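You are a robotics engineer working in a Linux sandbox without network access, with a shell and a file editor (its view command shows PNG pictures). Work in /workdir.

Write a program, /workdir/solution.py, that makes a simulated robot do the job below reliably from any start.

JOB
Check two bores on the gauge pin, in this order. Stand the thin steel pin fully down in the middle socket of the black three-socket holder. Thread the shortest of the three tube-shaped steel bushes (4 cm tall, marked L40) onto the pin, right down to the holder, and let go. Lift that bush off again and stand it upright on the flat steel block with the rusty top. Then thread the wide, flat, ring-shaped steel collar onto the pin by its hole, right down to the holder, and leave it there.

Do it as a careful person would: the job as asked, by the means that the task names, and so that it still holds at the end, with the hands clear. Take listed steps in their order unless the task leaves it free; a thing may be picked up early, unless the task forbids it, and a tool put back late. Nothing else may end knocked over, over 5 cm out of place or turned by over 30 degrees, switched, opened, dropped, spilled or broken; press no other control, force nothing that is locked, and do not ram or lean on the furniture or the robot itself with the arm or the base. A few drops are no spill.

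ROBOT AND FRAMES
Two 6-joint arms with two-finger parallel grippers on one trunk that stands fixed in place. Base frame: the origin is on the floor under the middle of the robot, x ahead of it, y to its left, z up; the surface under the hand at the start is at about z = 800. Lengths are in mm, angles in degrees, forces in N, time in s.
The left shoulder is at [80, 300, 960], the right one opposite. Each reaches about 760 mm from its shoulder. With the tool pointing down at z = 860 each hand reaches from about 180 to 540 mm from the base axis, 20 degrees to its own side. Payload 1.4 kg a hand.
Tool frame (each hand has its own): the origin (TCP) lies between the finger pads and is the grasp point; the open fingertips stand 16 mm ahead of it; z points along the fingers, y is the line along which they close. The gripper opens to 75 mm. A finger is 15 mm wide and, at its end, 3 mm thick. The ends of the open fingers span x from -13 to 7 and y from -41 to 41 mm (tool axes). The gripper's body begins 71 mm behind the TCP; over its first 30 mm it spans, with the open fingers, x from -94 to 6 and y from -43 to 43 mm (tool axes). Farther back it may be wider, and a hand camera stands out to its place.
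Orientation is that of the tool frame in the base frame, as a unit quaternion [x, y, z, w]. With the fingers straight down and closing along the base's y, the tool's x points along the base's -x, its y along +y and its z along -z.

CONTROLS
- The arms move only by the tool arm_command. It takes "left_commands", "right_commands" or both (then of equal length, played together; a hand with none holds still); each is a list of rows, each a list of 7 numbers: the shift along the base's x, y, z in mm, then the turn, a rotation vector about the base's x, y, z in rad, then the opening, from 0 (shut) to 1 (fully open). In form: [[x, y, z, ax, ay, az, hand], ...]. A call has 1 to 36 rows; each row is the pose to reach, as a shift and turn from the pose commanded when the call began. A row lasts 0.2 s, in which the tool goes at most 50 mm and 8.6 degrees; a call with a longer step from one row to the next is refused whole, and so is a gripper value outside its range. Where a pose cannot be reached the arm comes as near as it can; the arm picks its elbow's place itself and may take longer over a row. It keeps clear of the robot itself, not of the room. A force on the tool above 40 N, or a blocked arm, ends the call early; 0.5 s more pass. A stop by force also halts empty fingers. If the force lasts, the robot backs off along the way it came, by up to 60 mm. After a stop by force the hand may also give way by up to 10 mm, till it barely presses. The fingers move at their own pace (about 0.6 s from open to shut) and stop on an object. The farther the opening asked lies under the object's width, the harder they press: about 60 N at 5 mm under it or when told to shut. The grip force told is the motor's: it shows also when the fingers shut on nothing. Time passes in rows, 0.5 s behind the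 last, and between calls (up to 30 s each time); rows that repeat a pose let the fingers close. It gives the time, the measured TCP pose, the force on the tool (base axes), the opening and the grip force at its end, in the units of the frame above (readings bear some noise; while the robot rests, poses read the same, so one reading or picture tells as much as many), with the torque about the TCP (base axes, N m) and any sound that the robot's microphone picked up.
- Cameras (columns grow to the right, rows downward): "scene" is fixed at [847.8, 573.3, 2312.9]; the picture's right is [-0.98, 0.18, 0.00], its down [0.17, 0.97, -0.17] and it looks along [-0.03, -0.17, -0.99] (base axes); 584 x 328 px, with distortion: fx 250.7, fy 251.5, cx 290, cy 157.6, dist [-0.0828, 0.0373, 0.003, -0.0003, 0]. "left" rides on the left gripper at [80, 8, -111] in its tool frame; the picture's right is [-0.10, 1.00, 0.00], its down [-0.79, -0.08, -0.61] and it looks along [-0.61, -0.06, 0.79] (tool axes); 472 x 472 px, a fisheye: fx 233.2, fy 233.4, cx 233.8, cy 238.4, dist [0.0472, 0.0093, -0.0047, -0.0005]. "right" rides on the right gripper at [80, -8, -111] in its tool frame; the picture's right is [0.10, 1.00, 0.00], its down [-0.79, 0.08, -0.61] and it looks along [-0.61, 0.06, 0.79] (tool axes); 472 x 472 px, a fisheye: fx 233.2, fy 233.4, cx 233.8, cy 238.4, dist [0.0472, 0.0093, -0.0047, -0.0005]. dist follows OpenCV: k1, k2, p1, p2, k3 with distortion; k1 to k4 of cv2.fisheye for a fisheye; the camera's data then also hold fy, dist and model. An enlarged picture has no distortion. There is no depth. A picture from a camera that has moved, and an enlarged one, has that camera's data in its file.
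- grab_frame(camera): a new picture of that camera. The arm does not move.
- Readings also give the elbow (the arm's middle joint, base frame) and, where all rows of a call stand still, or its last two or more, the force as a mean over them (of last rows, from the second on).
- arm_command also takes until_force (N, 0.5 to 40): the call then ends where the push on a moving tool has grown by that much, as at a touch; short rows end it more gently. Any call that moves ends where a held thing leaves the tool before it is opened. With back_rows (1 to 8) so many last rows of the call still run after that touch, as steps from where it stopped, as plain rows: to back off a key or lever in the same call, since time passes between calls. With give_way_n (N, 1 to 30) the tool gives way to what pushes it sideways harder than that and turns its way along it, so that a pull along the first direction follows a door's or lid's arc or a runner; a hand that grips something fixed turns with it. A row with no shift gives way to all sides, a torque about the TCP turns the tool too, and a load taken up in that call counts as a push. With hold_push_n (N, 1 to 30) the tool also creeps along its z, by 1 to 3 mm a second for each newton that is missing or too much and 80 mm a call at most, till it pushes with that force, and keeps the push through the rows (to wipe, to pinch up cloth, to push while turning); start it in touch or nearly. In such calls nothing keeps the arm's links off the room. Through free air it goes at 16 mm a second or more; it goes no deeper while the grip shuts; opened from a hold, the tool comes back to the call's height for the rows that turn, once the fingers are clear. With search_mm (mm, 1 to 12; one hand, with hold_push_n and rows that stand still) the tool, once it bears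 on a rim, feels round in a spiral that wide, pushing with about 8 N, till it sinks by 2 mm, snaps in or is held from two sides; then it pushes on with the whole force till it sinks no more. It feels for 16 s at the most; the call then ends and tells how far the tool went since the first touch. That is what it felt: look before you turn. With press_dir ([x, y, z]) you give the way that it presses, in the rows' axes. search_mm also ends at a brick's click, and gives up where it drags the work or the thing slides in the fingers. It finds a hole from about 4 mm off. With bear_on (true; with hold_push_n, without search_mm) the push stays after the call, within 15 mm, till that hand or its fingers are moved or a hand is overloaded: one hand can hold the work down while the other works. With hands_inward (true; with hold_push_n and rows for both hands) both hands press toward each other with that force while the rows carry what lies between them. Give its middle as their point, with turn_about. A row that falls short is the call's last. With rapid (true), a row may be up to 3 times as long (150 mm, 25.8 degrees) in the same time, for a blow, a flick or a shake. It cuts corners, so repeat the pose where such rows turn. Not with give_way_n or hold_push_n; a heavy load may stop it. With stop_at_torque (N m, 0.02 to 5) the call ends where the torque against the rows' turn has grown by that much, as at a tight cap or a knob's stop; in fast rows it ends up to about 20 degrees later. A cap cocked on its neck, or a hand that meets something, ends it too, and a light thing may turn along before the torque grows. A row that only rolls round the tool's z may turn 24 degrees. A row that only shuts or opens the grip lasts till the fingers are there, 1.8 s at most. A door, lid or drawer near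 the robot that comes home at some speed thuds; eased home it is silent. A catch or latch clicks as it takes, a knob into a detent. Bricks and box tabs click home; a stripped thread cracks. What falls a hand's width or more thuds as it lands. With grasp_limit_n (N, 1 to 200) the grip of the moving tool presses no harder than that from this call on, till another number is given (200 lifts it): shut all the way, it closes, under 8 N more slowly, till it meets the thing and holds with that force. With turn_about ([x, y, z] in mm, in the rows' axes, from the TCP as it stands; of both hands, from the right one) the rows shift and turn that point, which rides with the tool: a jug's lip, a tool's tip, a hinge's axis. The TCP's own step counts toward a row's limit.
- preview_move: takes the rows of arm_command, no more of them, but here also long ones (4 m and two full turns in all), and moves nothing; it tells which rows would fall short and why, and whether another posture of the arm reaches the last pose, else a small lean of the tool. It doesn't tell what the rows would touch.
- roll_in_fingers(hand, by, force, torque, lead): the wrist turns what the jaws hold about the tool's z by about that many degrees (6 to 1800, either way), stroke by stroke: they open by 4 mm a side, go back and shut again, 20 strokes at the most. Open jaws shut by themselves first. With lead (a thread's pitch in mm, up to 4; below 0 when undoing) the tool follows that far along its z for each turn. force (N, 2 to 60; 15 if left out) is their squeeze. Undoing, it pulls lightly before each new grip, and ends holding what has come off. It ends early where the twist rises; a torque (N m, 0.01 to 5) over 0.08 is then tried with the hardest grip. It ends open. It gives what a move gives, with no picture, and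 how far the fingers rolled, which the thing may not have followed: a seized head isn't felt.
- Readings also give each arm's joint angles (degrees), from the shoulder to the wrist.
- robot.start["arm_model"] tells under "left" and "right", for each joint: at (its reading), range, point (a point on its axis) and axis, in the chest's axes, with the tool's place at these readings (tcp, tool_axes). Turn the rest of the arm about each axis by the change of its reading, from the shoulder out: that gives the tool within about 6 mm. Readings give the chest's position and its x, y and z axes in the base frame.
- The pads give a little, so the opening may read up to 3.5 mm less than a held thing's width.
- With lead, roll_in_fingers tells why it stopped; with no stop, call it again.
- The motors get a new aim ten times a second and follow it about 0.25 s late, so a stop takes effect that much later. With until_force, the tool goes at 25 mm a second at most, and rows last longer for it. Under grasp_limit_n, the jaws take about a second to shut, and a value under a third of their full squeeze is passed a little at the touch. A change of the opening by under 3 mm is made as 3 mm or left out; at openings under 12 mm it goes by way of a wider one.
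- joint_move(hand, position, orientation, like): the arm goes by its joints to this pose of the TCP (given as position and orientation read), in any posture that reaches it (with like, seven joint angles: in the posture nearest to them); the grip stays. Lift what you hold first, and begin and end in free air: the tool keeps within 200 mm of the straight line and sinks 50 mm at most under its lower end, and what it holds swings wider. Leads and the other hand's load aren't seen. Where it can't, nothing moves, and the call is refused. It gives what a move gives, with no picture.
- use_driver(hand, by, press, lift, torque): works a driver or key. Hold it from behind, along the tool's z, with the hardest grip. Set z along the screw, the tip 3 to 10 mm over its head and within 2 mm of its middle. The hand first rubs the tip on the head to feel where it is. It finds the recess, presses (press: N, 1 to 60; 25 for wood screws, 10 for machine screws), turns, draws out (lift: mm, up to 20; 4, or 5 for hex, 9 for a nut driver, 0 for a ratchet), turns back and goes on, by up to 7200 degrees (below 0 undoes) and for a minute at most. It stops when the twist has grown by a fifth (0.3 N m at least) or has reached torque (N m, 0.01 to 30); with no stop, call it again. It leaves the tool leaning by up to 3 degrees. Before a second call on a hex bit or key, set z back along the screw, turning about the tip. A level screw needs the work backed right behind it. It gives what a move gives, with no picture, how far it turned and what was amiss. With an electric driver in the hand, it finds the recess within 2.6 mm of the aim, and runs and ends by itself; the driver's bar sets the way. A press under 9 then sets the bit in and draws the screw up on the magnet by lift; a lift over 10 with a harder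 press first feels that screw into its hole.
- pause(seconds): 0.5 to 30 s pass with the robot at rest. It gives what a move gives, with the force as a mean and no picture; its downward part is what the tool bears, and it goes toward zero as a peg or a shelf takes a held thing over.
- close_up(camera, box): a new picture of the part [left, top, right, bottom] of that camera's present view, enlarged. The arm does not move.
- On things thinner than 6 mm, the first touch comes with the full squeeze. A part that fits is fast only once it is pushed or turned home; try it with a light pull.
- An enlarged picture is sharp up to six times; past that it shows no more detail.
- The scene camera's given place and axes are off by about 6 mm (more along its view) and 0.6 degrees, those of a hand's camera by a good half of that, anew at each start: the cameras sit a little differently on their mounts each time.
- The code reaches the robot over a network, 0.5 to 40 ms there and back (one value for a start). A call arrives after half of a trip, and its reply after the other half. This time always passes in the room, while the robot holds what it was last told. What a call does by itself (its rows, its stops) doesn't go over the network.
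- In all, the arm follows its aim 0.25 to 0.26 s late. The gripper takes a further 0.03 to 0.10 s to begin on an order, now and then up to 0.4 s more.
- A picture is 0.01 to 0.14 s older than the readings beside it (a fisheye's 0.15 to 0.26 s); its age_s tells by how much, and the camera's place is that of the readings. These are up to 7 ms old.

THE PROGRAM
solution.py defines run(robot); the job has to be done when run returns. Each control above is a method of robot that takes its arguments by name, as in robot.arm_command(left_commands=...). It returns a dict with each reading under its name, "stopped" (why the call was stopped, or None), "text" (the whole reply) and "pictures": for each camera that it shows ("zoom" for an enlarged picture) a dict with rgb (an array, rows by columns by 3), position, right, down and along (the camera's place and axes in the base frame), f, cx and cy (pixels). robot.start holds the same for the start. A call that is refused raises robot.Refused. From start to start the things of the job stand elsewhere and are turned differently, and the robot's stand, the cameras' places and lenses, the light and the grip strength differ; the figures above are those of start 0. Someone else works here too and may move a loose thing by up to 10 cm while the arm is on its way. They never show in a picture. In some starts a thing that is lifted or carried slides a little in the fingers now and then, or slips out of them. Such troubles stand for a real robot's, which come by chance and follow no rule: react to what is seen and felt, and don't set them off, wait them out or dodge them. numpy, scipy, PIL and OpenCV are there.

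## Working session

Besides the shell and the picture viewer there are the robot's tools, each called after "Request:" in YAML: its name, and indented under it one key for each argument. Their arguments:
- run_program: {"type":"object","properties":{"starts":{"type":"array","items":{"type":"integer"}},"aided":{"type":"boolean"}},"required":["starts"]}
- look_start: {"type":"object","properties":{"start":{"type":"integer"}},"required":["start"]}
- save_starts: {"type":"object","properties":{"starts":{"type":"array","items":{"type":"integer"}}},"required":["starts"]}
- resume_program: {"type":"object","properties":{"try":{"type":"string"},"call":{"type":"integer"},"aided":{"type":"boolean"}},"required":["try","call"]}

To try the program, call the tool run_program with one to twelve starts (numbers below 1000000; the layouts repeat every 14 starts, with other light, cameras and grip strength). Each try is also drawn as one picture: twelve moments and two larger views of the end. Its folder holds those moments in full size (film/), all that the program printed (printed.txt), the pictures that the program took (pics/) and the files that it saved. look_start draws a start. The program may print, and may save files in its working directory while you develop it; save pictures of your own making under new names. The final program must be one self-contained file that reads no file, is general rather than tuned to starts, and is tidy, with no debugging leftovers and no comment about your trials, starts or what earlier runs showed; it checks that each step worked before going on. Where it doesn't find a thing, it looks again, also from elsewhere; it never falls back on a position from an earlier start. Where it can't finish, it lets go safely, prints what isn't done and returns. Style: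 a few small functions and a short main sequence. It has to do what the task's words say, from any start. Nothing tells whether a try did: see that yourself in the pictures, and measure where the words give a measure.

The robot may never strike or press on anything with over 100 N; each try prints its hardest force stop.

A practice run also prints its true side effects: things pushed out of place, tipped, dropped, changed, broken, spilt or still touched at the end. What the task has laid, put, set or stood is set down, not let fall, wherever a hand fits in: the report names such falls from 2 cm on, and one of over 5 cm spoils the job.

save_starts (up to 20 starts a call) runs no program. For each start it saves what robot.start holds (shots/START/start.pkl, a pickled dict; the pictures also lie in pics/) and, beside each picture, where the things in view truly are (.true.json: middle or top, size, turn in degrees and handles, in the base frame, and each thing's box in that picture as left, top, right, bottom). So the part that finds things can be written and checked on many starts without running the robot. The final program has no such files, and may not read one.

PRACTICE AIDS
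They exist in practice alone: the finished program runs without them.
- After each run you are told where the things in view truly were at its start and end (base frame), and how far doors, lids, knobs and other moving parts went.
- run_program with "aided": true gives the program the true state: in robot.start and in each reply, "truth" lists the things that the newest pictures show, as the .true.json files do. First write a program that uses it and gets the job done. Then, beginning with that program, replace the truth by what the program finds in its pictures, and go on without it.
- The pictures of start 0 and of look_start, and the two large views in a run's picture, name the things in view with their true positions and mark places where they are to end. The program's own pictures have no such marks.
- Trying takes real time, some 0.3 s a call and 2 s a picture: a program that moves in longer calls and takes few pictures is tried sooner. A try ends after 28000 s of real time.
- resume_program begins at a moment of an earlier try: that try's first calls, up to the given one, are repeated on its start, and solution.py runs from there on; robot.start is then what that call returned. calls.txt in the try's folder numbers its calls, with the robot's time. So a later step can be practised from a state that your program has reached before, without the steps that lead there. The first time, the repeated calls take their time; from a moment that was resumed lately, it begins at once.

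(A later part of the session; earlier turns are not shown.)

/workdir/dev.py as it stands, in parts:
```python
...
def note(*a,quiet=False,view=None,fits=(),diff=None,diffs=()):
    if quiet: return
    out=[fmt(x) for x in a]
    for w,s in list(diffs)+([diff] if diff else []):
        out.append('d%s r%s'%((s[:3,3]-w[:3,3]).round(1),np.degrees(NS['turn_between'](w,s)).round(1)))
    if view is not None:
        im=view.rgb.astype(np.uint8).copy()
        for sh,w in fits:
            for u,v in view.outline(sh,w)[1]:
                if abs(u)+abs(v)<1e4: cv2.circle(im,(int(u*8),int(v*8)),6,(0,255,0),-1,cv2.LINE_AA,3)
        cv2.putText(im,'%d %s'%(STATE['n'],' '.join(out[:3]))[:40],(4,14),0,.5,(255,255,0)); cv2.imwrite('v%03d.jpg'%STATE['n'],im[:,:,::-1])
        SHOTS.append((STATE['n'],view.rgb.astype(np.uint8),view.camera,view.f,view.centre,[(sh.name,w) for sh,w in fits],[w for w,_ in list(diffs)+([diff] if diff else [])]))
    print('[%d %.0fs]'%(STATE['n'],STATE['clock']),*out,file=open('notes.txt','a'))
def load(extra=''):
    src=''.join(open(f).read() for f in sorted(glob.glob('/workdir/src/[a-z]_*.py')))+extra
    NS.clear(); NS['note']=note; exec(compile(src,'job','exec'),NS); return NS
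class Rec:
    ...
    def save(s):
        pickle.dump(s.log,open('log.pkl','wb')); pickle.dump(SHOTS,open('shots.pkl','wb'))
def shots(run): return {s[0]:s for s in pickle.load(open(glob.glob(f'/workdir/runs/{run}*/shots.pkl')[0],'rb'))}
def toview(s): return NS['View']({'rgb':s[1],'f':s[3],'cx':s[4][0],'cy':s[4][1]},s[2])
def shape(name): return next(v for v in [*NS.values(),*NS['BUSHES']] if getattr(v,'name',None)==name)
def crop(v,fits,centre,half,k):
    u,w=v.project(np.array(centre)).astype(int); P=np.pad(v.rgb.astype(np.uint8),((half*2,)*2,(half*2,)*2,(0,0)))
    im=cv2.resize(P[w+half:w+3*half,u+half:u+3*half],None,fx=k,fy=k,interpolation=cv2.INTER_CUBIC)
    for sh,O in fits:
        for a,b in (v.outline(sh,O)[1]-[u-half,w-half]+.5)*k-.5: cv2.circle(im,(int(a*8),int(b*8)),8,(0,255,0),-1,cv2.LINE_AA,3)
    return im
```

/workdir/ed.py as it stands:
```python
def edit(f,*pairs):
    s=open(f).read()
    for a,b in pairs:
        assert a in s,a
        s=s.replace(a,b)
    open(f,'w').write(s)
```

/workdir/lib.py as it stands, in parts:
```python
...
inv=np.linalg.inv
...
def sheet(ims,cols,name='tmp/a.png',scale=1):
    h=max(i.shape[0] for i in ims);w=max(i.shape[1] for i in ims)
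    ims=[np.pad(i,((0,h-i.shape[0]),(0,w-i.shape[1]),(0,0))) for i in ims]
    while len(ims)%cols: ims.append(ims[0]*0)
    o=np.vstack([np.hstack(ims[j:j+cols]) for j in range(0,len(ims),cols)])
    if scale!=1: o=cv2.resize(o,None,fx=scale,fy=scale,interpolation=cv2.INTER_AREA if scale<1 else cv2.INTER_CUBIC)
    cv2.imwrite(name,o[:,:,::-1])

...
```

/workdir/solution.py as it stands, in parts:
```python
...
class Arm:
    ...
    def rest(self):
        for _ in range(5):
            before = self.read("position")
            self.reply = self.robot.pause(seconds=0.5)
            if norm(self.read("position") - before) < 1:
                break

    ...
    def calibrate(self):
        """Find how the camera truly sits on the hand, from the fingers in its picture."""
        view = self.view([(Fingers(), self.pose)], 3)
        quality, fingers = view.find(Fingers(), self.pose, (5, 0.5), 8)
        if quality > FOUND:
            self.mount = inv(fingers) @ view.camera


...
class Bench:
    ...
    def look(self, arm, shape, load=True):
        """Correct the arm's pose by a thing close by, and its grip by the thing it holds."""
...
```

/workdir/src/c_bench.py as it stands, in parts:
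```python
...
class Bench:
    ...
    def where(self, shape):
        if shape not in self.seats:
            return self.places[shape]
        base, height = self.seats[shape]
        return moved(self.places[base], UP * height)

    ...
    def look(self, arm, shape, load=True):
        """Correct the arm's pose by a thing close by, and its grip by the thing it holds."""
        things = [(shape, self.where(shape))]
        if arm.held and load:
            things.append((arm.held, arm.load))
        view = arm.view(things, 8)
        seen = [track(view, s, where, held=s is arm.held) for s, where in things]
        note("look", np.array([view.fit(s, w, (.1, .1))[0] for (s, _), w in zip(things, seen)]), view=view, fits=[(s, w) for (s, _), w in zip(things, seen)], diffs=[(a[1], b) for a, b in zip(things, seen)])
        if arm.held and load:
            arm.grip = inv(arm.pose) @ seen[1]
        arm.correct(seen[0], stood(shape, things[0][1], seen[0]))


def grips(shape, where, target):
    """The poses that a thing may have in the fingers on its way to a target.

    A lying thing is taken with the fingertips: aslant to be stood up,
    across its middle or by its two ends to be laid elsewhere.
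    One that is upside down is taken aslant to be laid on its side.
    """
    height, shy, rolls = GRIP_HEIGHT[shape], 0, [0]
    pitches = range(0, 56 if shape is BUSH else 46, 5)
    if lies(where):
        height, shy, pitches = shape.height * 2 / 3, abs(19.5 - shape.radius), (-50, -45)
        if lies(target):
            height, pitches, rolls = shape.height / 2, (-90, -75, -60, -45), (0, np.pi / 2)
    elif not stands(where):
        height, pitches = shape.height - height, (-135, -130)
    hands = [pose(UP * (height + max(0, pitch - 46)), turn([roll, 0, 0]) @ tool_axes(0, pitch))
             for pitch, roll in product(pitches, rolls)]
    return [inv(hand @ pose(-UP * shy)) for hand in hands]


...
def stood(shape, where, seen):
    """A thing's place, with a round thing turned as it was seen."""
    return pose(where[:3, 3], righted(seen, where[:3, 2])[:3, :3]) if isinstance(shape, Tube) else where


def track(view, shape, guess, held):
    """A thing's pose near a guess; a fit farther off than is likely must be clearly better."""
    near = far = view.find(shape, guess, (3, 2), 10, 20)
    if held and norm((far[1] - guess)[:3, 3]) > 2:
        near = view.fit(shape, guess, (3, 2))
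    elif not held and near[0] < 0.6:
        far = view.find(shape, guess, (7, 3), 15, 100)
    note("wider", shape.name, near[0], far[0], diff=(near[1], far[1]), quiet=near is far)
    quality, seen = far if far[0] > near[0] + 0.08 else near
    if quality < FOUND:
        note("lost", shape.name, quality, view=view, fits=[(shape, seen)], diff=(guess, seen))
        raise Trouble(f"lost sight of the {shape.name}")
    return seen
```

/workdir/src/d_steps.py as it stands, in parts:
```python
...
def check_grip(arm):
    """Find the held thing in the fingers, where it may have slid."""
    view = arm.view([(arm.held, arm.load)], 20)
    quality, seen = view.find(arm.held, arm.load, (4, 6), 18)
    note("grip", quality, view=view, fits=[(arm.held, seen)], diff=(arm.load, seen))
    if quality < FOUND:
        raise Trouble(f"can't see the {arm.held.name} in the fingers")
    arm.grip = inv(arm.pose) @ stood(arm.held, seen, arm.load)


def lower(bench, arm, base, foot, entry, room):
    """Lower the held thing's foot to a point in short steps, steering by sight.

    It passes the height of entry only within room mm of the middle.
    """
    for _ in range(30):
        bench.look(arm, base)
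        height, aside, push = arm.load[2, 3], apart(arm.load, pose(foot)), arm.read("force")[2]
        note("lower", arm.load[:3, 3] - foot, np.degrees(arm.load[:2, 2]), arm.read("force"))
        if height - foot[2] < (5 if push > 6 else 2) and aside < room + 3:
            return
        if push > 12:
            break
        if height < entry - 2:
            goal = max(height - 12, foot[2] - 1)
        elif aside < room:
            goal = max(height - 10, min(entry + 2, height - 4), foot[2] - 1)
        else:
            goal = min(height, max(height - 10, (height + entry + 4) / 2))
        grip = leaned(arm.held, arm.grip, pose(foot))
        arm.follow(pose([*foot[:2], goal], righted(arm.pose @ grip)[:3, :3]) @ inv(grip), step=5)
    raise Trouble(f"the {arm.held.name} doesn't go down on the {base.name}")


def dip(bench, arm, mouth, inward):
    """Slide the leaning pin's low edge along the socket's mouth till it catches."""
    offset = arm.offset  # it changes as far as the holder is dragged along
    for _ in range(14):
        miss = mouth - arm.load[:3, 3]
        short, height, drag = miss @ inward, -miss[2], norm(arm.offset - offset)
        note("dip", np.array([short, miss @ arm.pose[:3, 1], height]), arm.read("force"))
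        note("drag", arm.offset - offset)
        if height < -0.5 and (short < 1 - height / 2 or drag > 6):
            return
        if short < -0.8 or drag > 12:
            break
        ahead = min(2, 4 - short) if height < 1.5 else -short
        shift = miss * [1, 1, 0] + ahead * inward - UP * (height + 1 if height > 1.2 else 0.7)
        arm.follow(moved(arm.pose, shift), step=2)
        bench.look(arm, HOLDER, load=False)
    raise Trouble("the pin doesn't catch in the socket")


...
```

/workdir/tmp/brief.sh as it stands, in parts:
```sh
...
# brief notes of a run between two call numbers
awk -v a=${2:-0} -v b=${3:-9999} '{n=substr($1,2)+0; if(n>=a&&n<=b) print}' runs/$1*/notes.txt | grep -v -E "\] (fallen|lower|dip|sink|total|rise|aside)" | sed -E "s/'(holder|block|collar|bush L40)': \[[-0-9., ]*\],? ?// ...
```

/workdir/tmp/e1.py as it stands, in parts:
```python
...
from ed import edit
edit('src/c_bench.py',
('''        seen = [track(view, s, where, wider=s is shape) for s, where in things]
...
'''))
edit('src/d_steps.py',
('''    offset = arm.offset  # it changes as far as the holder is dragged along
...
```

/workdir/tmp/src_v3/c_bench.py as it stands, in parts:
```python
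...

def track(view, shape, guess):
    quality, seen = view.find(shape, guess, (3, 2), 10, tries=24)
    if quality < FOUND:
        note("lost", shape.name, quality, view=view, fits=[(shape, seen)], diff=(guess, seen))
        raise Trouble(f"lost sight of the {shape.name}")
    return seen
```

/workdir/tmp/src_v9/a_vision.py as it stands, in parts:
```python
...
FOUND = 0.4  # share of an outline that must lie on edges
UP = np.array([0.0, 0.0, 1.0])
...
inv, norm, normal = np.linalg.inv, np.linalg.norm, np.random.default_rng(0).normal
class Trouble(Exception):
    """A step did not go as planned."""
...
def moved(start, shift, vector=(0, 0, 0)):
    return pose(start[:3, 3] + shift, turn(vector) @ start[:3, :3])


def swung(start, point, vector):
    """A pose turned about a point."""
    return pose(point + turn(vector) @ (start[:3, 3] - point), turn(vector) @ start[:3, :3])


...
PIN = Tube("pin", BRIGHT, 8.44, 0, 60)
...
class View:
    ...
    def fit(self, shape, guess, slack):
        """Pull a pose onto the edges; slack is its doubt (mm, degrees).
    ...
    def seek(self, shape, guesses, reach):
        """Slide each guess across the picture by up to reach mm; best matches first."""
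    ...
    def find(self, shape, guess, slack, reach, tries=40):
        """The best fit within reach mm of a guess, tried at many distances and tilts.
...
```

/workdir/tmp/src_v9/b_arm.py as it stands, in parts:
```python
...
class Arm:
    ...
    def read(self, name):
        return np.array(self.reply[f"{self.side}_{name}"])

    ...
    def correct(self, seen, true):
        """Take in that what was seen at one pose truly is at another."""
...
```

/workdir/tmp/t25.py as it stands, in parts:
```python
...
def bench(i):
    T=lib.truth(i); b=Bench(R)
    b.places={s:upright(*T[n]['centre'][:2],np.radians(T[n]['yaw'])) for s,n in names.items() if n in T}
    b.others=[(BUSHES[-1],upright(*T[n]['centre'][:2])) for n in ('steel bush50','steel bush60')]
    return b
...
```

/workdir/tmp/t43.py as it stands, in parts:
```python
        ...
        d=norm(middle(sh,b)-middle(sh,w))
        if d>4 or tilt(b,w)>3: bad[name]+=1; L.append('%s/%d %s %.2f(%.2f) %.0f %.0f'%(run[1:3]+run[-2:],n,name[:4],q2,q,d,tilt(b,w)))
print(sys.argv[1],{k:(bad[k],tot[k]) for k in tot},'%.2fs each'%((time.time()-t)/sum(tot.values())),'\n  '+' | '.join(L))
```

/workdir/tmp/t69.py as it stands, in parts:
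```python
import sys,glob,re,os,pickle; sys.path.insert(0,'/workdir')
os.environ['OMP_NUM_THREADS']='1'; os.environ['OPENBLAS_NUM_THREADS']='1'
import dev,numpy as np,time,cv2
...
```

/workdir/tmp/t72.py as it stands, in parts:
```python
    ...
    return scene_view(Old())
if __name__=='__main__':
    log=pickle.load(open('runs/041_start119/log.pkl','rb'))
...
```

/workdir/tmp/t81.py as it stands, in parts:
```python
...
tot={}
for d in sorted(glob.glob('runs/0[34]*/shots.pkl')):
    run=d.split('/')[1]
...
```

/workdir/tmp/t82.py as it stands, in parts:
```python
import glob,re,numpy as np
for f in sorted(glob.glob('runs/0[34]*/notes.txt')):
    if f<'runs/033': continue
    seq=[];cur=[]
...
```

View /workdir/tmp/a.png

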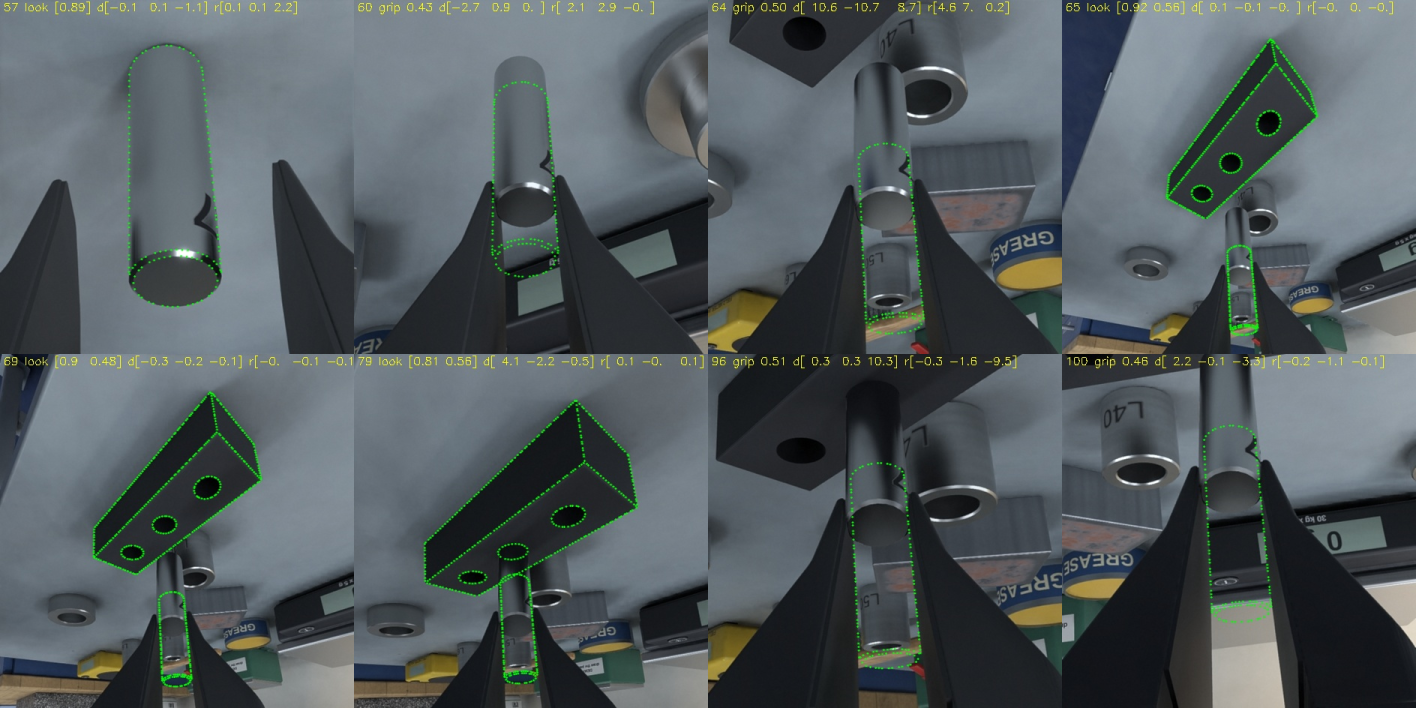

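```bash
cd /workdir && cat tmp/resume.py; cat > tmp/t83.py <<'E'
import sys,glob,os,re; sys.path.insert(0,'/workdir')
os.environ['OMP_NUM_THREADS']='1'; os.environ['OPENBLAS_NUM_THREADS']='1'
import dev,numpy as np,pickle,time,cv2
from multiprocessing import Pool
cv2.setNumThreads(1)
NS=dev.load(); UP=NS['UP']
def job(d):
    run=d.split('/')[1]; out=[]
    grips={int(m[1]) for m in re.finditer(r'\[(\d+) \d+s\] grip',open(os.path.dirname(d)+'/notes.txt').read())}
    for s in pickle.load(open(d,'rb')):
        if s[0] in grips and len(s[5])==1:
            v=dev.toview(s); sh=dev.shape(s[5][0][0]); g=s[6][0]; t=time.time()
            fs=[v.find(sh,NS['moved'](g,-UP*k),(4,6),18) for k in (0,10,20)]
            out.append((run,s[0],sh.name,[f[0] for f in fs],[(f[1]-g)[:3,3] for f in fs],[np.degrees(np.linalg.norm((f[1]-g)[:3,2])) for f in fs],time.time()-t))
    return out
if __name__=='__main__':
    ds=[d for d in sorted(glob.glob('runs/0[34]*/shots.pkl')) if d>'runs/033']
    with Pool(os.cpu_count()) as p: res=sum(p.map(job,ds),[])
    pickle.dump(res,open('tmp/t83.pkl','wb'))
    print(len(res),np.mean([r[6] for r in res]))
    for r in res:
        b=int(np.argmax(r[3]))
        if np.linalg.norm(r[4][b]-r[4][0])>2.5 or np.linalg.norm(r[4][0])>5: print(r[0],r[1],r[2],np.round(r[3],2),r[4][0].round(1),'%.0f'%r[5][0],'->',r[4][b].round(1),'%.0f'%r[5][b])
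    for n in ('pin','bush L40','collar'): print(n,np.percentile([r[3][0] for r in res if r[2]==n],[0,2,5,10,50]).round(2))
E
nproc; timeout 560 python tmp/t83.py
```

```text
"""helpers to go on from a moment of an earlier try"""
import pickle,glob,sys,time,numpy as np
sys.path.insert(0,'/workdir')
import dev
def setup(robot,run,NS,first=0):
    log=pickle.load(open(glob.glob(f'/workdir/runs/{run}*/log.pkl')[0],'rb'))
    R=dev.Rec(robot); R.start=log[0][2]; R.log[0]=log[0]
    idx=[i for i,l in enumerate(log) if l[1].get('camera')=='scene' and i>=first]
    class Old:
        start=R.start
        def close_up(s,**k): return log[idx.pop(0)][2]
    bench=NS['Bench'](R); bench.before=NS['scene_view'](Old())
    for l in log[1:]:
        if l[1].get('camera')=='scene': R.log.append(l)
        elif len(R.log)>1: break
    for arm in bench.arms: arm.rest(); arm.jaws(75); arm.rest(); arm.calibrate()
    return R,bench
2
368 1.1327291506788004
035_start75 183 bush L40 [0.36 0.5  0.51] [-5.3 -6.6 -8.1] 9 -> [  4.3   1.3 -19.3] 2
038_start67 39 bush L40 [0.45 0.49 0.66] [22.8  1.8 -0.2] 5 -> [ -2.6  -1.4 -18.3] 1
039_start22 64 pin [0.74 0.75 0.76] [ 1.7 -7.8  3. ] 8 -> [  2.  -10.2   3.5] 11
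039_start26 67 pin [0.79 0.77 0.77] [ 3.7 -7.6 10.4] 11 -> [ 3.7 -7.6 10.4] 11
039_start28 80 pin [0.77 0.75 0.68] [ 1.2 -9.5  7.7] 10 -> [ 1.2 -9.5  7.7] 10
039_start3 63 pin [0.74 0.77 0.75] [ 3.8 -9.8  1.6] 10 -> [ 6.9 -7.6  1.4] 10
039_start43 109 pin [0.81 0.8  0.79] [  4.9 -11.8   1.4] 13 -> [  4.9 -11.8   1.4] 13
039_start43 144 pin [0.85 0.85 0.84] [ -2.6  -0.3 -19.2] 1 -> [ -2.6  -0.3 -19.2] 1
041_start115 189 bush L40 [0.55 0.55 0.54] [-9.3 -5.9  0.3] 2 -> [3.6 1.3 0.4] 2
041_start115 209 bush L40 [0.58 0.55 0.53] [-7.8 -5.8  0.8] 3 -> [-7.8 -5.8  0.8] 3
041_start115 300 bush L40 [0.86 0.42 0.51] [ -5.9   0.3 -14.3] 11 -> [ -5.9   0.3 -14.3] 11
041_start115 320 bush L40 [0.81 0.82 0.81] [11.   0.5 -5.2] 16 -> [11.   0.5 -5.2] 16
043_start115 46 bush L40 [0.86 0.69 0.86] [ 3.3  3.1 -4.4] 7 -> [ 3.3  3.1 -4.4] 7
047_start204 74 pin [0.69 0.68 0.68] [-4.5  2.4  1.8] 0 -> [-4.5  2.4  1.8] 0
049_start206 60 pin [0.45 0.85 0.84] [ -4.8   1.9 -10.9] 6 -> [ -2.5   0.6 -14.1] 2
049_start206 64 pin [0.49 0.48 0.52] [ 17.5 -17.3  21.2] 7 -> [  1.5  -1.5 -12.5] 1
049_start206 96 pin [0.53 0.52 0.49] [ 2.8 -2.5 10.8] 7 -> [ 2.8 -2.5 10.8] 7
049_start206 100 pin [0.5  0.44 0.39] [-3.5  0.3 -9. ] 7 -> [-3.5  0.3 -9. ] 7
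049_start206 135 pin [0.51 0.51 0.51] [-4.1  0.8  5.3] 7 -> [-4.1  0.8  5.3] 7
049_start206 153 pin [0.46 0.41 0.37] [ 7.1  4.6 15.5] 6 -> [ 7.1  4.6 15.5] 6
049_start206 157 pin [0.45 0.49 0.48] [ 7.2  2.2 10.4] 8 -> [-8.7  0.2  6.2] 6
049_start206 272 pin [0.63 0.63 0.65] [ 0.8 -6.1 -0.4] 7 -> [  1.5 -11.6   0.6] 2
pin [0.45 0.47 0.5  0.58 0.74]
bush L40 [0.36 0.57 0.67 0.71 0.79]
collar [0.73 0.73 0.77 0.8  0.87]
```

```bash
cd /workdir && cat > tmp/t84.py <<'E'
import sys; sys.path.insert(0,'/workdir')
import dev,numpy as np,cv2
from lib import *
NS=dev.load(); S=dev.shots('049_start206'); UP=NS['UP']; PIN=NS['PIN']; inv=np.linalg.inv
s=S[60]; v=dev.toview(s); q,w=v.find(PIN,NS['moved'](s[6][0],-10*UP),(4,6),18); rel=inv(v.camera)@w
ims=[]
for n in (60,64,65,67,69,71,73,75,77,79,96,100,101,135,153,157):
    s=S[n]; v=dev.toview(s); g=v.camera@rel
    q,w=v.fit(PIN,g,(3,2)); q2,w2=v.find(PIN,g,(4,6),18); print(n,'%.2f'%q,(w-g)[:3,3].round(1),'%.2f'%q2,(w2-g)[:3,3].round(1))
    if n in (60,64,65,69,96,100): ims.append(dev.crop(v,[(PIN,w)],(w@np.array([0,0,30,1]))[:3],130,1.6))
sheet(ims,3,'tmp/a.png',1)
E
python tmp/t84.py
```

```text
60 0.85 [-0.   0.   0.1] 0.85 [-0.   0.   0.1]
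64 0.78 [-0.   0.1  0.1] 0.78 [-0.   0.1  0. ]
65 0.81 [ 0.4 -0.3 -0.6] 0.81 [ 0.4 -0.3 -0.6]
67 0.83 [ 0.1 -0.  -0.1] 0.84 [-0.2  0.2  0.2]
69 0.80 [ 0.4 -0.3 -0.3] 0.80 [ 0.4 -0.3 -0.3]
71 0.80 [ 0.   0.  -0.1] 0.81 [-0.1  0.1 -0.1]
73 0.79 [-0.   0.1 -0.1] 0.79 [ 0.1 -0.1 -0.3]
75 0.75 [-0.4  0.3  0.5] 0.75 [-0.4  0.3  0.5]
77 0.71 [ 0.7 -0.7  0.6] 0.71 [ 0.8 -0.9  0.6]
79 0.69 [ 1.  -0.8  0.3] 0.69 [ 1.6 -1.6  1.4]
96 0.70 [ 1.4 -1.2  0.6] 0.67 [ 2.1 -2.   1.1]
100 0.63 [ 2.1 -0.2  0.4] 0.63 [ 2.2 -0.2  0.5]
101 0.67 [ 2.6 -0.2 -0.1] 0.67 [ 2.6 -0.2 -0.2]
135 0.54 [ 4.6  1.  -4.9] 0.73 [8.6 0.4 3.1]
153 0.54 [ 2.6  1.9 -4.6] 0.81 [5.7 3.5 0.4]
157 0.57 [3.8 1.  3.2] 0.61 [4.9 1.2 3.8]
```

View /workdir/tmp/a.png

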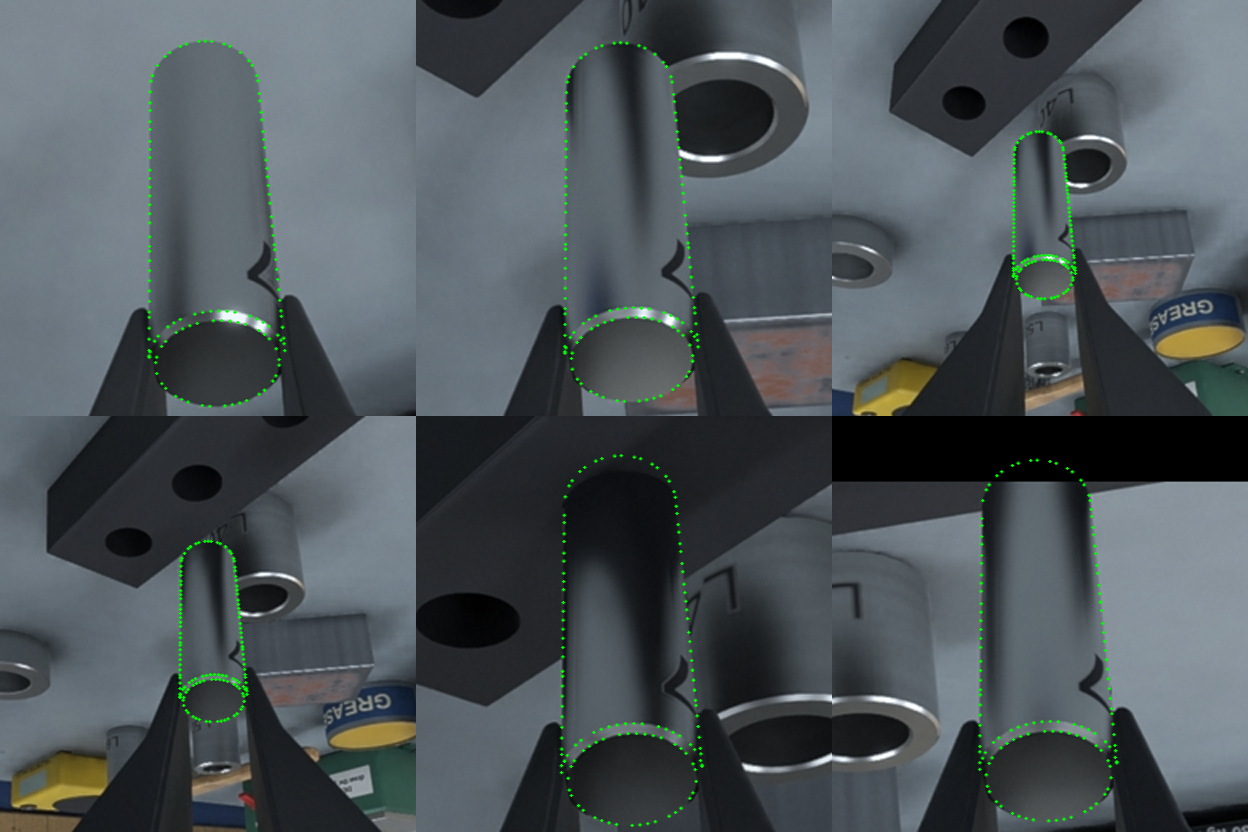

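```bash
cd /workdir && cat > tmp/t85.py <<'E'
import sys,glob,os,re; sys.path.insert(0,'/workdir')
os.environ['OMP_NUM_THREADS']='1'; os.environ['OPENBLAS_NUM_THREADS']='1'
import dev,numpy as np,pickle,time,cv2
from multiprocessing import Pool
cv2.setNumThreads(1)
NS=dev.load(); UP,moved,swung,inv=[NS[k] for k in ('UP','moved','swung','inv')]
def hand_of(d):
    log=pickle.load(open(os.path.dirname(d)+'/log.pkl','rb'))
    return None
def wide(v,sh,g,hand,n=6,reach=4,sl=range(-6,25,3),sw=np.arange(-15,16,5)):
    guesses=[moved(swung(g,hand[:3,3],hand[:3,1]*s),-UP*k) for k in sl for s in np.radians(sw)]
    return max((v.fit(sh,st,(3,2)) for st in [g,*v.seek(sh,guesses,reach)[:n]]),key=lambda f:f[0])
def both(v,sh,g,hand):
    q,w=wide(v,sh,g,hand); return v.find(sh,w,(3,2),10,20)
def both2(v,sh,g,hand):
    q,w=wide(v,sh,g,hand); return v.find(sh,w,(4,6),18)
M={'old':lambda v,sh,g,h:v.find(sh,g,(4,6),18),'wide':wide,'wide+track':both,'wide+find':both2}
def handpose(v):
    # tool from camera: camera at [80,+-8,-111]; y is close to the picture's right
    T=np.eye(4); R=np.array([[0,1,0],[-.79,0,-.61],[-.61,0,.79]]).T; T[:3,:3]=R; T[:3,3]=[80,0,-111]
    return v.camera@inv(T)
def job(d):
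    run=d.split('/')[1]; out=[]; rng=np.random.default_rng(hash(run)%1000)
    grips={int(m[1]) for m in re.finditer(r'\[(\d+) \d+s\] grip (0\.[6-9])',open(os.path.dirname(d)+'/notes.txt').read())}
    for s in pickle.load(open(d,'rb')):
        if s[0] in grips and len(s[5])==1 and rng.random()<0.6:
            v=dev.toview(s); sh=dev.shape(s[5][0][0]); w=s[5][0][1]; h=handpose(v)
            if w[2,2]<.8: continue
            k=rng.uniform(4,20); a=rng.normal(0,5); g=moved(swung(w,h[:3,3],h[:3,1]*np.radians(a)),UP*k+rng.normal(0,.7,3))
            r=[]
            for f in M.values():
                t=time.time(); q,x=f(v,sh,g,h); r.append((np.linalg.norm((x-w)[:3,3]),time.time()-t,q))
            out.append((run,s[0],sh.name,k,a,r))
    return out
if __name__=='__main__':
    ds=[d for d in sorted(glob.glob('runs/0[34]*/shots.pkl')) if 'runs/033'<d<'runs/049']
    with Pool(2) as p: res=sum(p.map(job,ds),[])
    for n in ('pin','bush L40','collar'):
        a=np.array([r[5] for r in res if r[2]==n]); print(n,len(a),dict(zip(M,(a[:,:,0]<2).mean(0).round(2))),a[:,:,1].mean(0).round(2))
    for r in res:
        if r[5][2][0]>2: print(*r[:3],'%.0f %.0f'%r[3:5],np.array(r[5])[:,[0,2]].round(2).tolist())
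E
timeout 560 python tmp/t85.py
```

```text
pin 58 {'old': np.float64(0.71), 'wide': np.float64(0.86), 'wide+track': np.float64(0.86), 'wide+find': np.float64(0.88)} [0.33 0.25 0.42 0.57]
bush L40 96 {'old': np.float64(0.83), 'wide': np.float64(0.97), 'wide+track': np.float64(0.97), 'wide+find': np.float64(0.97)} [0.41 0.32 0.54 0.72]
collar 39 {'old': np.float64(0.92), 'wide': np.float64(1.0), 'wide+track': np.float64(1.0), 'wide+find': np.float64(1.0)} [0.47 0.37 0.66 0.87]
033_start75 32 pin 20 4 [[18.13, 0.38], [12.55, 0.41], [12.59, 0.43], [12.62, 0.42]]
033_start76 101 bush L40 9 3 [[4.45, 0.53], [4.55, 0.41], [4.32, 0.44], [4.44, 0.53]]
033_start91 129 bush L40 17 -1 [[0.03, 0.8], [4.89, 0.47], [4.64, 0.45], [8.67, 0.61]]
039_start26 126 pin 14 8 [[12.59, 0.82], [9.67, 0.78], [12.14, 0.81], [11.79, 0.8]]
039_start3 98 pin 13 5 [[9.55, 0.44], [9.56, 0.43], [9.3, 0.42], [9.05, 0.43]]
041_start112 44 pin 5 10 [[5.35, 0.41], [11.64, 0.46], [11.68, 0.47], [15.28, 0.44]]
041_start113 266 bush L40 13 6 [[0.0, 0.68], [2.03, 0.53], [2.01, 0.52], [18.72, 0.58]]
041_start123 33 pin 16 12 [[12.0, 0.43], [16.08, 0.46], [15.64, 0.44], [8.9, 0.46]]
041_start124 34 pin 12 0 [[10.66, 0.47], [11.86, 0.46], [11.88, 0.45], [10.41, 0.47]]
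044_start113 34 pin 8 -3 [[7.45, 0.43], [6.42, 0.45], [5.46, 0.44], [4.45, 0.46]]
044_start126 33 pin 14 8 [[3.7, 0.46], [3.26, 0.49], [2.57, 0.5], [0.01, 0.74]]
```

```bash
cd /workdir && cat > tmp/t86.py <<'E'
import sys,glob,os,re; sys.path.insert(0,'/workdir'); sys.path.insert(0,'/workdir/tmp')
from t85 import *
import zlib
def per_slide(v,sh,g,hand,sl=range(-6,25,3),sw=np.arange(-15,16,5),reach=4,slack=(3,2)):
    sws=[swung(g,hand[:3,3],hand[:3,1]*s) for s in np.radians(sw)]
    starts=[st for k in sl for st in v.seek(sh,[moved(x,-UP*k) for x in sws],reach)[:1]]
    return max((v.fit(sh,st,slack) for st in [g,*starts]),key=lambda f:f[0])
M={'wide15':lambda *a:wide(*a,n=15),
   'wide10r2':lambda *a:wide(*a,n=10,reach=2,sl=range(-6,25,2),sw=np.arange(-15,16,3)),
   'wide10r1':lambda *a:wide(*a,n=10,reach=.1,sl=range(-6,25,2),sw=np.arange(-15,16,3)),
   'per':per_slide,
   'per46':lambda *a:per_slide(*a,slack=(4,6)),
   'find3':lambda v,sh,g,h:max((v.find(sh,moved(g,-UP*k),(4,6),18) for k in (0,10,20)),key=lambda f:f[0])}
def job(d):
    run=d.split('/')[1]; out=[]; rng=np.random.default_rng(zlib.crc32(run.encode()))
    grips={int(m[1]) for m in re.finditer(r'\[(\d+) \d+s\] grip (0\.[6-9])',open(os.path.dirname(d)+'/notes.txt').read())}
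    for s in pickle.load(open(d,'rb')):
        if s[0] in grips and len(s[5])==1 and rng.random()<(1 if s[5][0][0]=='pin' else .3):
            v=dev.toview(s); sh=dev.shape(s[5][0][0]); w=s[5][0][1]; h=handpose(v)
            if w[2,2]<.8: continue
            k=rng.uniform(4,20); a=rng.normal(0,5); g=moved(swung(w,h[:3,3],h[:3,1]*np.radians(a)),UP*k+rng.normal(0,.7,3))
            r=[]
            for f in M.values():
                t=time.time(); q,x=f(v,sh,g,h); r.append((np.linalg.norm((x-w)[:3,3]),time.time()-t,q))
            out.append((run,s[0],sh.name,k,a,r))
    return out
if __name__=='__main__':
    ds=[d for d in sorted(glob.glob('runs/0[34]*/shots.pkl')) if 'runs/033'<d<'runs/049']
    with Pool(2) as p: res=sum(p.map(job,ds),[])
    print(list(M))
    for n in ('pin','bush L40','collar'):
        a=np.array([r[5] for r in res if r[2]==n]); print(n,len(a),(a[:,:,0]<2).mean(0).round(2),a[:,:,1].mean(0).round(2))
    for r in res:
        if r[5][1][0]>2: print(*r[:3],'%.0f %.0f'%r[3:5],np.array(r[5])[:,0].round(0))
E
timeout 570 python tmp/t86.py
```

```text
['wide15', 'wide10r2', 'wide10r1', 'per', 'per46', 'find3']
pin 101 [0.91 0.85 0.86 0.94 0.95 0.9 ] [0.46 0.49 0.48 0.41 0.41 1.08]
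bush L40 52 [1.   0.98 1.   0.96 0.98 1.  ] [0.59 0.6  0.62 0.53 0.53 1.32]
collar 16 [1. 1. 1. 1. 1. 1.] [0.74 0.71 0.71 0.64 0.62 1.54]
033_start75 32 pin 18 -3 [13. 13. 13.  0.  0.  0.]
034_start67 28 pin 18 3 [0. 6. 0. 0. 0. 0.]
034_start75 54 pin 12 -5 [0. 2. 2. 0. 0. 0.]
039_start22 64 pin 19 -1 [ 0. 10.  0.  0. 14. 10.]
039_start22 98 pin 7 -5 [ 0.  9.  9.  0.  0. 12.]
039_start3 98 pin 18 5 [7. 7. 7. 0. 0. 2.]
039_start4 60 pin 8 4 [11. 14. 14. 11. 11. 10.]
040_start101 110 bush L40 7 5 [0. 2. 1. 2. 1. 0.]
040_start111 35 pin 19 7 [ 9. 19. 23.  0.  0.  0.]
041_start112 44 pin 13 1 [16. 15. 14.  0.  0.  3.]
041_start113 34 pin 13 3 [0. 4. 9. 0. 0. 0.]
041_start114 29 pin 11 -6 [9. 9. 4. 0. 0. 0.]
041_start117 39 pin 17 2 [2. 3. 2. 2. 0. 0.]
041_start121 61 pin 7 4 [0. 8. 0. 0. 0. 0.]
041_start123 29 pin 15 -2 [4. 5. 7. 0. 0. 0.]
044_start70 35 pin 16 -0 [0. 8. 4. 0. 0. 0.]
```

```bash
cd /workdir && cat > tmp/e2.py <<'E'
import sys; sys.path.insert(0,'/workdir')
from ed import edit
s=open('src/c_bench.py').read()
i=s.index('def track(view')
s=s[:i]+'''def track(view, shape, guess):
    """A thing's pose near a guess; after a poor fit it is sought more widely."""
    expected = view.find(shape, guess, (3, 2), 10, 20)
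    return choose(shape, expected, [view.find(shape, guess, (7, 3), 15, 100)] if expected[0] < 0.6 else [])


def track_held(view, arm, expected):
    """The held thing's pose; it may have slid down from the expected fit, or swung between the pads."""
    hand, angles = arm.pose, np.radians(range(-15, 16, 5))
    swings = [swung(arm.load, hand[:3, 3], hand[:3, 1] * angle) for angle in angles]
    starts = [start for slide in range(-6, 25, 3)
              for start in view.seek(arm.held, [moved(at, -UP * slide) for at in swings], 4)[:1]]
    return choose(arm.held, expected, [view.fit(arm.held, start, (4, 6)) for start in starts])


def choose(shape, expected, others):
    """The pose of the expected fit, unless another is clearly better."""
    quality, seen = max([expected, *others], key=lambda fit: fit[0] + 0.08 * (fit is expected))
    note("wider", shape.name, expected[0], quality, diff=(expected[1], seen), quiet=seen is expected[1])
    if quality < FOUND:
        raise Trouble(f"lost sight of the {shape.name}")
    return seen
'''
i=s.index('        things = [(shape, self.where(shape))]\n'); j=s.index('def grips(')
s=s[:i]+'''        where, held = self.where(shape), [(arm.held, arm.load)] if arm.held and load else []
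        view = arm.view([(shape, where), *held], 8)
        note("view", view=view, fits=[(shape, where), *held], diffs=[(w, w) for _, w in [(shape, where), *held]])
        seen = track(view, shape, where)
        if held:
            arm.grip = inv(arm.pose) @ track_held(view, arm, view.fit(arm.held, arm.load, (3, 2)))
        note("look", np.array([view.fit(s, w, (.1, .1))[0] for s, w in [(shape, seen), *[(h, arm.load) for h, _ in held]]]), view=view, fits=[(shape, seen), *[(h, arm.load) for h, _ in held]], diffs=[(where, seen), *[(w, arm.load) for _, w in held]])
        arm.correct(seen, stood(shape, where, seen))


'''+s[j:]
open('src/c_bench.py','w').write(s)
edit('src/d_steps.py',
('''    quality, seen = view.find(arm.held, arm.load, (4, 6), 18)
    note("grip", quality, view=view, fits=[(arm.held, seen)], diff=(arm.load, seen))
    if quality < FOUND:
        raise Trouble(f"can't see the {arm.held.name} in the fingers")
''','''    seen = track_held(view, arm, view.find(arm.held, arm.load, (4, 6), 18))
    note("grip", view.fit(arm.held, seen, (.1, .1))[0], view=view, fits=[(arm.held, seen)], diff=(arm.load, seen))
'''))
edit('dev.py',("    print('[%d %.0fs]'","    if a[0]!='view': print('[%d %.0fs]'"),
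 ("        SHOTS.append(","        if SHOTS and SHOTS[-1][0]==STATE['n'] and a[0]=='look': SHOTS.pop()\n        SHOTS.append("))
E
python tmp/e2.py; cat > tmp/t87.py <<'E'
import sys,glob,os,re; sys.path.insert(0,'/workdir'); sys.path.insert(0,'/workdir/tmp')
from t85 import *
NS['note']=lambda *a,**k:None
class A: pass
def job(d):
    run=d.split('/')[1]; out=[]
    for s in pickle.load(open(d,'rb')):
        if len(s[5])==2 and len(s[6])==2:
            v=dev.toview(s); a=A(); a.held=dev.shape(s[5][1][0]); a.load=s[6][1]; a.pose=handpose(v)
            e=v.fit(a.held,a.load,(3,2))
            try: w=NS['track_held'](v,a,e)
            except NS['Trouble']: w=None
            out.append((run,s[0],a.held.name,e[0],np.linalg.norm((e[1]-s[5][1][1])[:3,3]),v.fit(a.held,s[5][1][1],(.1,.1))[0]))
            if w is None: print(run,s[0],a.held.name,'lost %.2f'%e[0],flush=True)
            elif w is not e[1]: print(run,s[0],a.held.name,'h %.0f'%(w[2,3]-s[5][0][1][2,3]-dev.shape(s[5][0][0]).height),'%.2f -> %.2f'%(e[0],v.fit(a.held,w,(.1,.1))[0]),(w-e[1])[:3,3].round(1),'%.0f'%np.degrees(np.linalg.norm((w-e[1])[:3,2])),flush=True)
    return out
if __name__=='__main__':
    ds=[d for d in sorted(glob.glob('runs/0[34]*/shots.pkl')) if 'runs/033'<d<'runs/049']
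    with Pool(2) as p: res=sum(p.map(job,ds,1),[])
    for n in ('pin','bush L40','collar'):
        a=np.array([r[3:] for r in res if r[2]==n]); print(n,len(a),'local fit vs logged find',np.percentile(a[:,1],[50,90,97,99]).round(2),'gain',np.percentile(a[:,2]-a[:,0],[50,90,97,99]).round(3))
E
timeout 1500 python tmp/t87.py
```

```text
033_start74 189 bush L40 h 46 0.53 -> 0.61 [ 0.5  0.4 -0.1] 2
033_start76 165 bush L40 h 23 0.47 -> 0.69 [ 2.1  1.3 -2.1] 7
033_start76 167 bush L40 h 7 0.54 -> 0.80 [1.5 1.2 2.2] 8
033_start76 169 bush L40 h 3 0.57 -> 0.75 [0.9 0.8 2.1] 8
033_start87 140 bush L40 h 55 0.40 -> 0.59 [ -5.2  -4.5 -12.4] 4
044_start113 109 bush L40 h 34 0.34 -> 0.77 [ 0.7  1.1 -5. ] 5
044_start115 296 bush L40 h 3 0.55 -> 0.70 [ 1.2  0.9 -0. ] 3
pin 437 local fit vs logged find [0.   0.27 0.47 0.51] gain [0.   0.01 0.01 0.01]
bush L40 744 local fit vs logged find [0.02 0.09 1.06 2.2 ] gain [0.   0.01 0.04 0.07]
collar 332 local fit vs logged find [0.01 0.04 0.07 0.09] gain [0.   0.01 0.01 0.01]
```

```bash
cd /workdir && cat > tmp/t88.py <<'E'
import glob,re,numpy as np
rows=[]
num=lambda s:[*map(float,re.findall(r'-?\d+\.?\d*',s))]
for f in sorted(glob.glob('runs/0[34]*/notes.txt')):
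    if f<'runs/033': continue
    cur=[];last=None
    for l in open(f):
        m=re.match(r'\[(\d+) \d+s\] (\S+) (.*)',l)
        if not m or m[2] in('total','wider'): continue
        if m[2]=='look': last=np.array(num(re.search(r' d\[(.*?)\]',l)[1])); continue
        if m[2]=='lower': cur.append((int(m[1]),last,num(m[3])[2])); continue
        if cur:
            cum=np.cumsum([c[1][:2] for c in cur],0); 
            rows.append((np.linalg.norm(cum,axis=1).max(), np.linalg.norm(cum[1:]-cum[min(1,len(cum)-1)],axis=1).max() if len(cum)>1 else 0,f.split('/')[1],cur[0][0],len(cur),m[2],m[3][:50])); cur=[]
a=np.array([r[:2] for r in rows]); print(len(a),np.percentile(a,[50,90,95,98],axis=0).round(1).T)
for r in sorted(rows,reverse=True)[:22]: print('%.1f %.1f'%r[:2],*r[2:])
E
python tmp/t88.py
```

```text
168 [[ 2.   3.2  4.1 21.6]
 [ 2.1  3.5  4.2 20.8]]
133.8 132.1 049_start206 158 19 TROUBLE the pin doesn't go down on the holder
74.0 75.0 049_start206 273 24 TROUBLE the pin doesn't go down on the holder
45.0 44.6 049_start206 65 14 TROUBLE the pin doesn't go down on the holder
24.1 23.9 049_start206 101 15 TROUBLE the pin doesn't go down on the holder
16.8 2.8 039_start22 211 10 seat bush L40 0.59 d[ 3.8 -2.3  0.1] r[ 0.1  0.1 -0. ]
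14.8 14.9 049_start206 237 14 TROUBLE the pin doesn't go down on the holder
4.3 4.6 047_start204 79 10 dip [8.96 1.78 2.61] [-0.9 -0.5  1.4]
4.1 3.1 040_start105 168 9 seat bush L40 0.73 d[-0.8  3.8  0. ] r[ 0.   0.1 -0. ]
4.1 3.6 041_start123 157 9 seat bush L40 0.79 d[ 0.9  0.2 -0.1] r[ 0.3  0.1 -0.3]
4.0 3.4 034_start75 184 9 seat bush L40 0.68 d[ 0.9  0.3 -0.1] r[0.1 0.1 0.1]
3.8 3.3 040_start105 227 7 seat collar 0.66 d[ 1.4 -4.5 -0.5] r[0.3 1.2 0.1]
3.8 4.3 040_start111 161 10 seat bush L40 0.78 d[ 2.2 -0.1  0. ] r[-0.3  0.2  0. ]
3.7 4.6 041_start124 217 7 seat collar 0.65 d[-1.8  0.4 -0.7] r[ 0.4  0.4 -0. ]
3.6 3.0 047_start204 248 8 seat bush L40 0.72 d[ 0.5 -1.7  0. ] r[-0.6  0.   0. ]
3.4 4.4 044_start125 169 9 seat bush L40 0.65 d[ 0.  -0.4  0.3] r[-0.2  0.1 -0.3]
3.3 3.0 041_start114 159 9 seat bush L40 0.78 d[ 0.9  0.6 -0.2] r[ 0. -0. -0.]
3.2 2.0 044_start70 225 11 seat collar 0.68 d[ 0.7 -0.2 -1.8] r[ 0.4 -0.2 -0.8]
3.2 2.7 034_start67 157 9 seat bush L40 0.81 d[ 1.5  1.6 -0.2] r[ 0.2 -0.2 -0. ]
3.2 2.9 033_start79 232 9 seat bush L40 0.71 d[ 1.2 -0.1  0.2] r[-0.2  0.1  0.4]
3.2 3.3 033_start74 187 9 seat bush L40 0.76 d[ 1.2  0.6 -0.3] r[ 0.8  0.  -0.4]
3.0 3.9 040_start99 167 9 seat bush L40 0.75 d[ 1.3  1.7 -0.1] r[ 0.1 -0.3  0.4]
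3.0 1.3 040_start111 110 8 seat bush L40 0.77 d[-2.1  0.2 -0.3] r[-0.2 -0.2  0. ]
```

```bash
cd /workdir && cat > tmp/e3.py <<'E'
import sys; sys.path.insert(0,'/workdir')
from ed import edit
edit('src/d_steps.py',
('''    for _ in range(30):
        bench.look(arm, base)
        height, aside''','''    bench.look(arm, base)
    offset = arm.offset  # it changes as far as the base is dragged along
    for _ in range(30):
        height, aside'''),
('''        if push > 12:
''','''        if push > 12 or norm((arm.offset - offset)[:2]) > 9:
'''),
('''@ inv(grip), step=5)
    raise''','''@ inv(grip), step=5)
        bench.look(arm, base)
    raise'''),
('''    offset = arm.offset  # it changes as far as the holder is dragged along
''','''    offset = arm.offset
'''))
E
python tmp/e3.py; cat > tmp/wrapper_held.py <<'E'
import sys; sys.path.insert(0,'/workdir'); sys.path.insert(0,'/workdir/tmp')
import dev,time,pickle,glob,numpy as np
NS=dev.load()
RUN,FIRST,CALL,SIDE='049_start206',19,60,0
def run(robot):
    log=pickle.load(open(glob.glob(f'/workdir/runs/{RUN}*/log.pkl')[0],'rb')); S=dev.shots(RUN); inv=np.linalg.inv
    R=dev.Rec(robot); R.start=log[0][2]; R.log[0]=log[0]; t=time.time()
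    b=NS['Bench'](R); arm=b.arms[SIDE]
    arm.reply=next(l[2] for l in log[FIRST::-1] if l[0]!='close_up'); arm.mount=inv(arm.pose)@S[FIRST][2]
    arm.held=NS['PIN']; arm.grip=arm.mount@inv(S[CALL][2])@S[CALL][6][0]; arm.gap=0
    for a in b.arms: a.rest()
    b.arms[1-SIDE].calibrate()
    first=S[min(S)]; b.places={dev.shape(n):w for n,w in first[5] if n!='pin'}
    b.refuge=b.vacant[NS['PIN']]=NS['upright'](487,126)
    try:
        for step in NS['STEPS']:
            if not NS['persist'](b,NS['transfer'],*step[1:]): print('FAILED'); break
        NS['persist'](b,NS['finish'])
    finally: R.save(); print(round(time.time()-t),dev.STATE['n'])
E
cp tmp/wrapper_held.py solution.py; sed -n 56,62p runs/049_start206/calls.txt
```

```text
56 88.7 s arm_command
57 88.7 s close_up
58 90.1 s arm_command
59 92.8 s arm_command
60 92.8 s close_up
61 95.2 s arm_command
62 96.2 s pause
```

Request:
resume_program:
  try: "049_start206"
  call: 59

```text
start 206: the program ran to its end; ended at 621 s after 361 calls; force stops 0; side effects: none; picture: runs/050_start206/film.png
truly, at the start (base frame, mm): gauge pin middle [487.0, 126.0, 830.0], turned 157.0 degrees; middle pin socket top [379.0, 20.0, 806.0], turned -90.0 degrees; steel bush middle [439.0, -8.0, 820.0], turned -91.0 degrees; front middle pallet nest top [1473.0, 865.0, 820.0], turned -90.0 degrees; flat steel block middle [542.0, -79.0, 817.0], turned -135.0 degrees; steel collar middle [402.0, -191.0, 811.0], turned 159.0 degrees; steel bush middle [564.0, -285.0, 830.0], turned -84.0 degrees; flanged stub middle [564.0, 190.0, 822.0], turned -90.0 degrees; steel bush middle [599.0, -205.0, 825.0], turned -92.0 degrees; field meter middle [599.0, -415.0, 821.0], turned -90.0 degrees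; pin holder middle [379.0, 20.0, 815.0], turned -90.0 degrees; wire brush middle [689.0, -300.0, 820.0], turned -88.0 degrees; grease tin middle [689.0, -105.0, 817.0], turned -90.0 degrees; tare key middle [652.0, 8.0, 850.0], slid to -0.0 (shut 0.0, open 2.0); demagnetiser switch middle [789.0, -344.0, 836.0], turned to -22.0 degrees (shut -22.0, open 22.0); height gauge middle [590.0, -670.0, 1047.0], turned -90.0 degrees
truly, at the end (base frame, mm): gauge pin middle [365.0, 29.0, 836.0], turned 148.0 degrees; middle pin socket top [365.0, 29.0, 806.0], turned -90.0 degrees; steel bush middle [544.0, -82.0, 855.0], turned 156.0 degrees; front middle pallet nest top [1473.0, 865.0, 820.0], turned -90.0 degrees; flat steel block middle [542.0, -79.0, 817.0], turned -135.0 degrees; steel collar middle [364.0, 30.0, 841.0], turned -147.0 degrees; steel bush middle [564.0, -285.0, 830.0], turned -84.0 degrees; field meter middle [599.0, -415.0, 821.0], turned -90.0 degrees; pin holder middle [365.0, 29.0, 815.0], turned -90.0 degrees; flanged stub middle [564.0, 190.0, 822.0], turned -90.0 degrees; steel bush middle [599.0, -205.0, 825.0], turned -92.0 degrees
truly, parts that move: tare key slides from 0 (shut) to 2 (open) mm: -0 at the start, -0 to -0 on the way, -0 at the end; demagnetiser switch turns from -22 (shut) to 22 (open) degrees: -22 at the start, -22 to -22 on the way, -22 at the end; field meter on key slides from 0 (shut) to 2 (open) mm: -0 at the start, -0 to -0 on the way, -0 at the end
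Trouble: the left arm was stopped: stopped in row 4 (left hand): the held thing left the tool; the commanded pose is now the measured one
Trouble: lost sight of the bush L40
719 361
```

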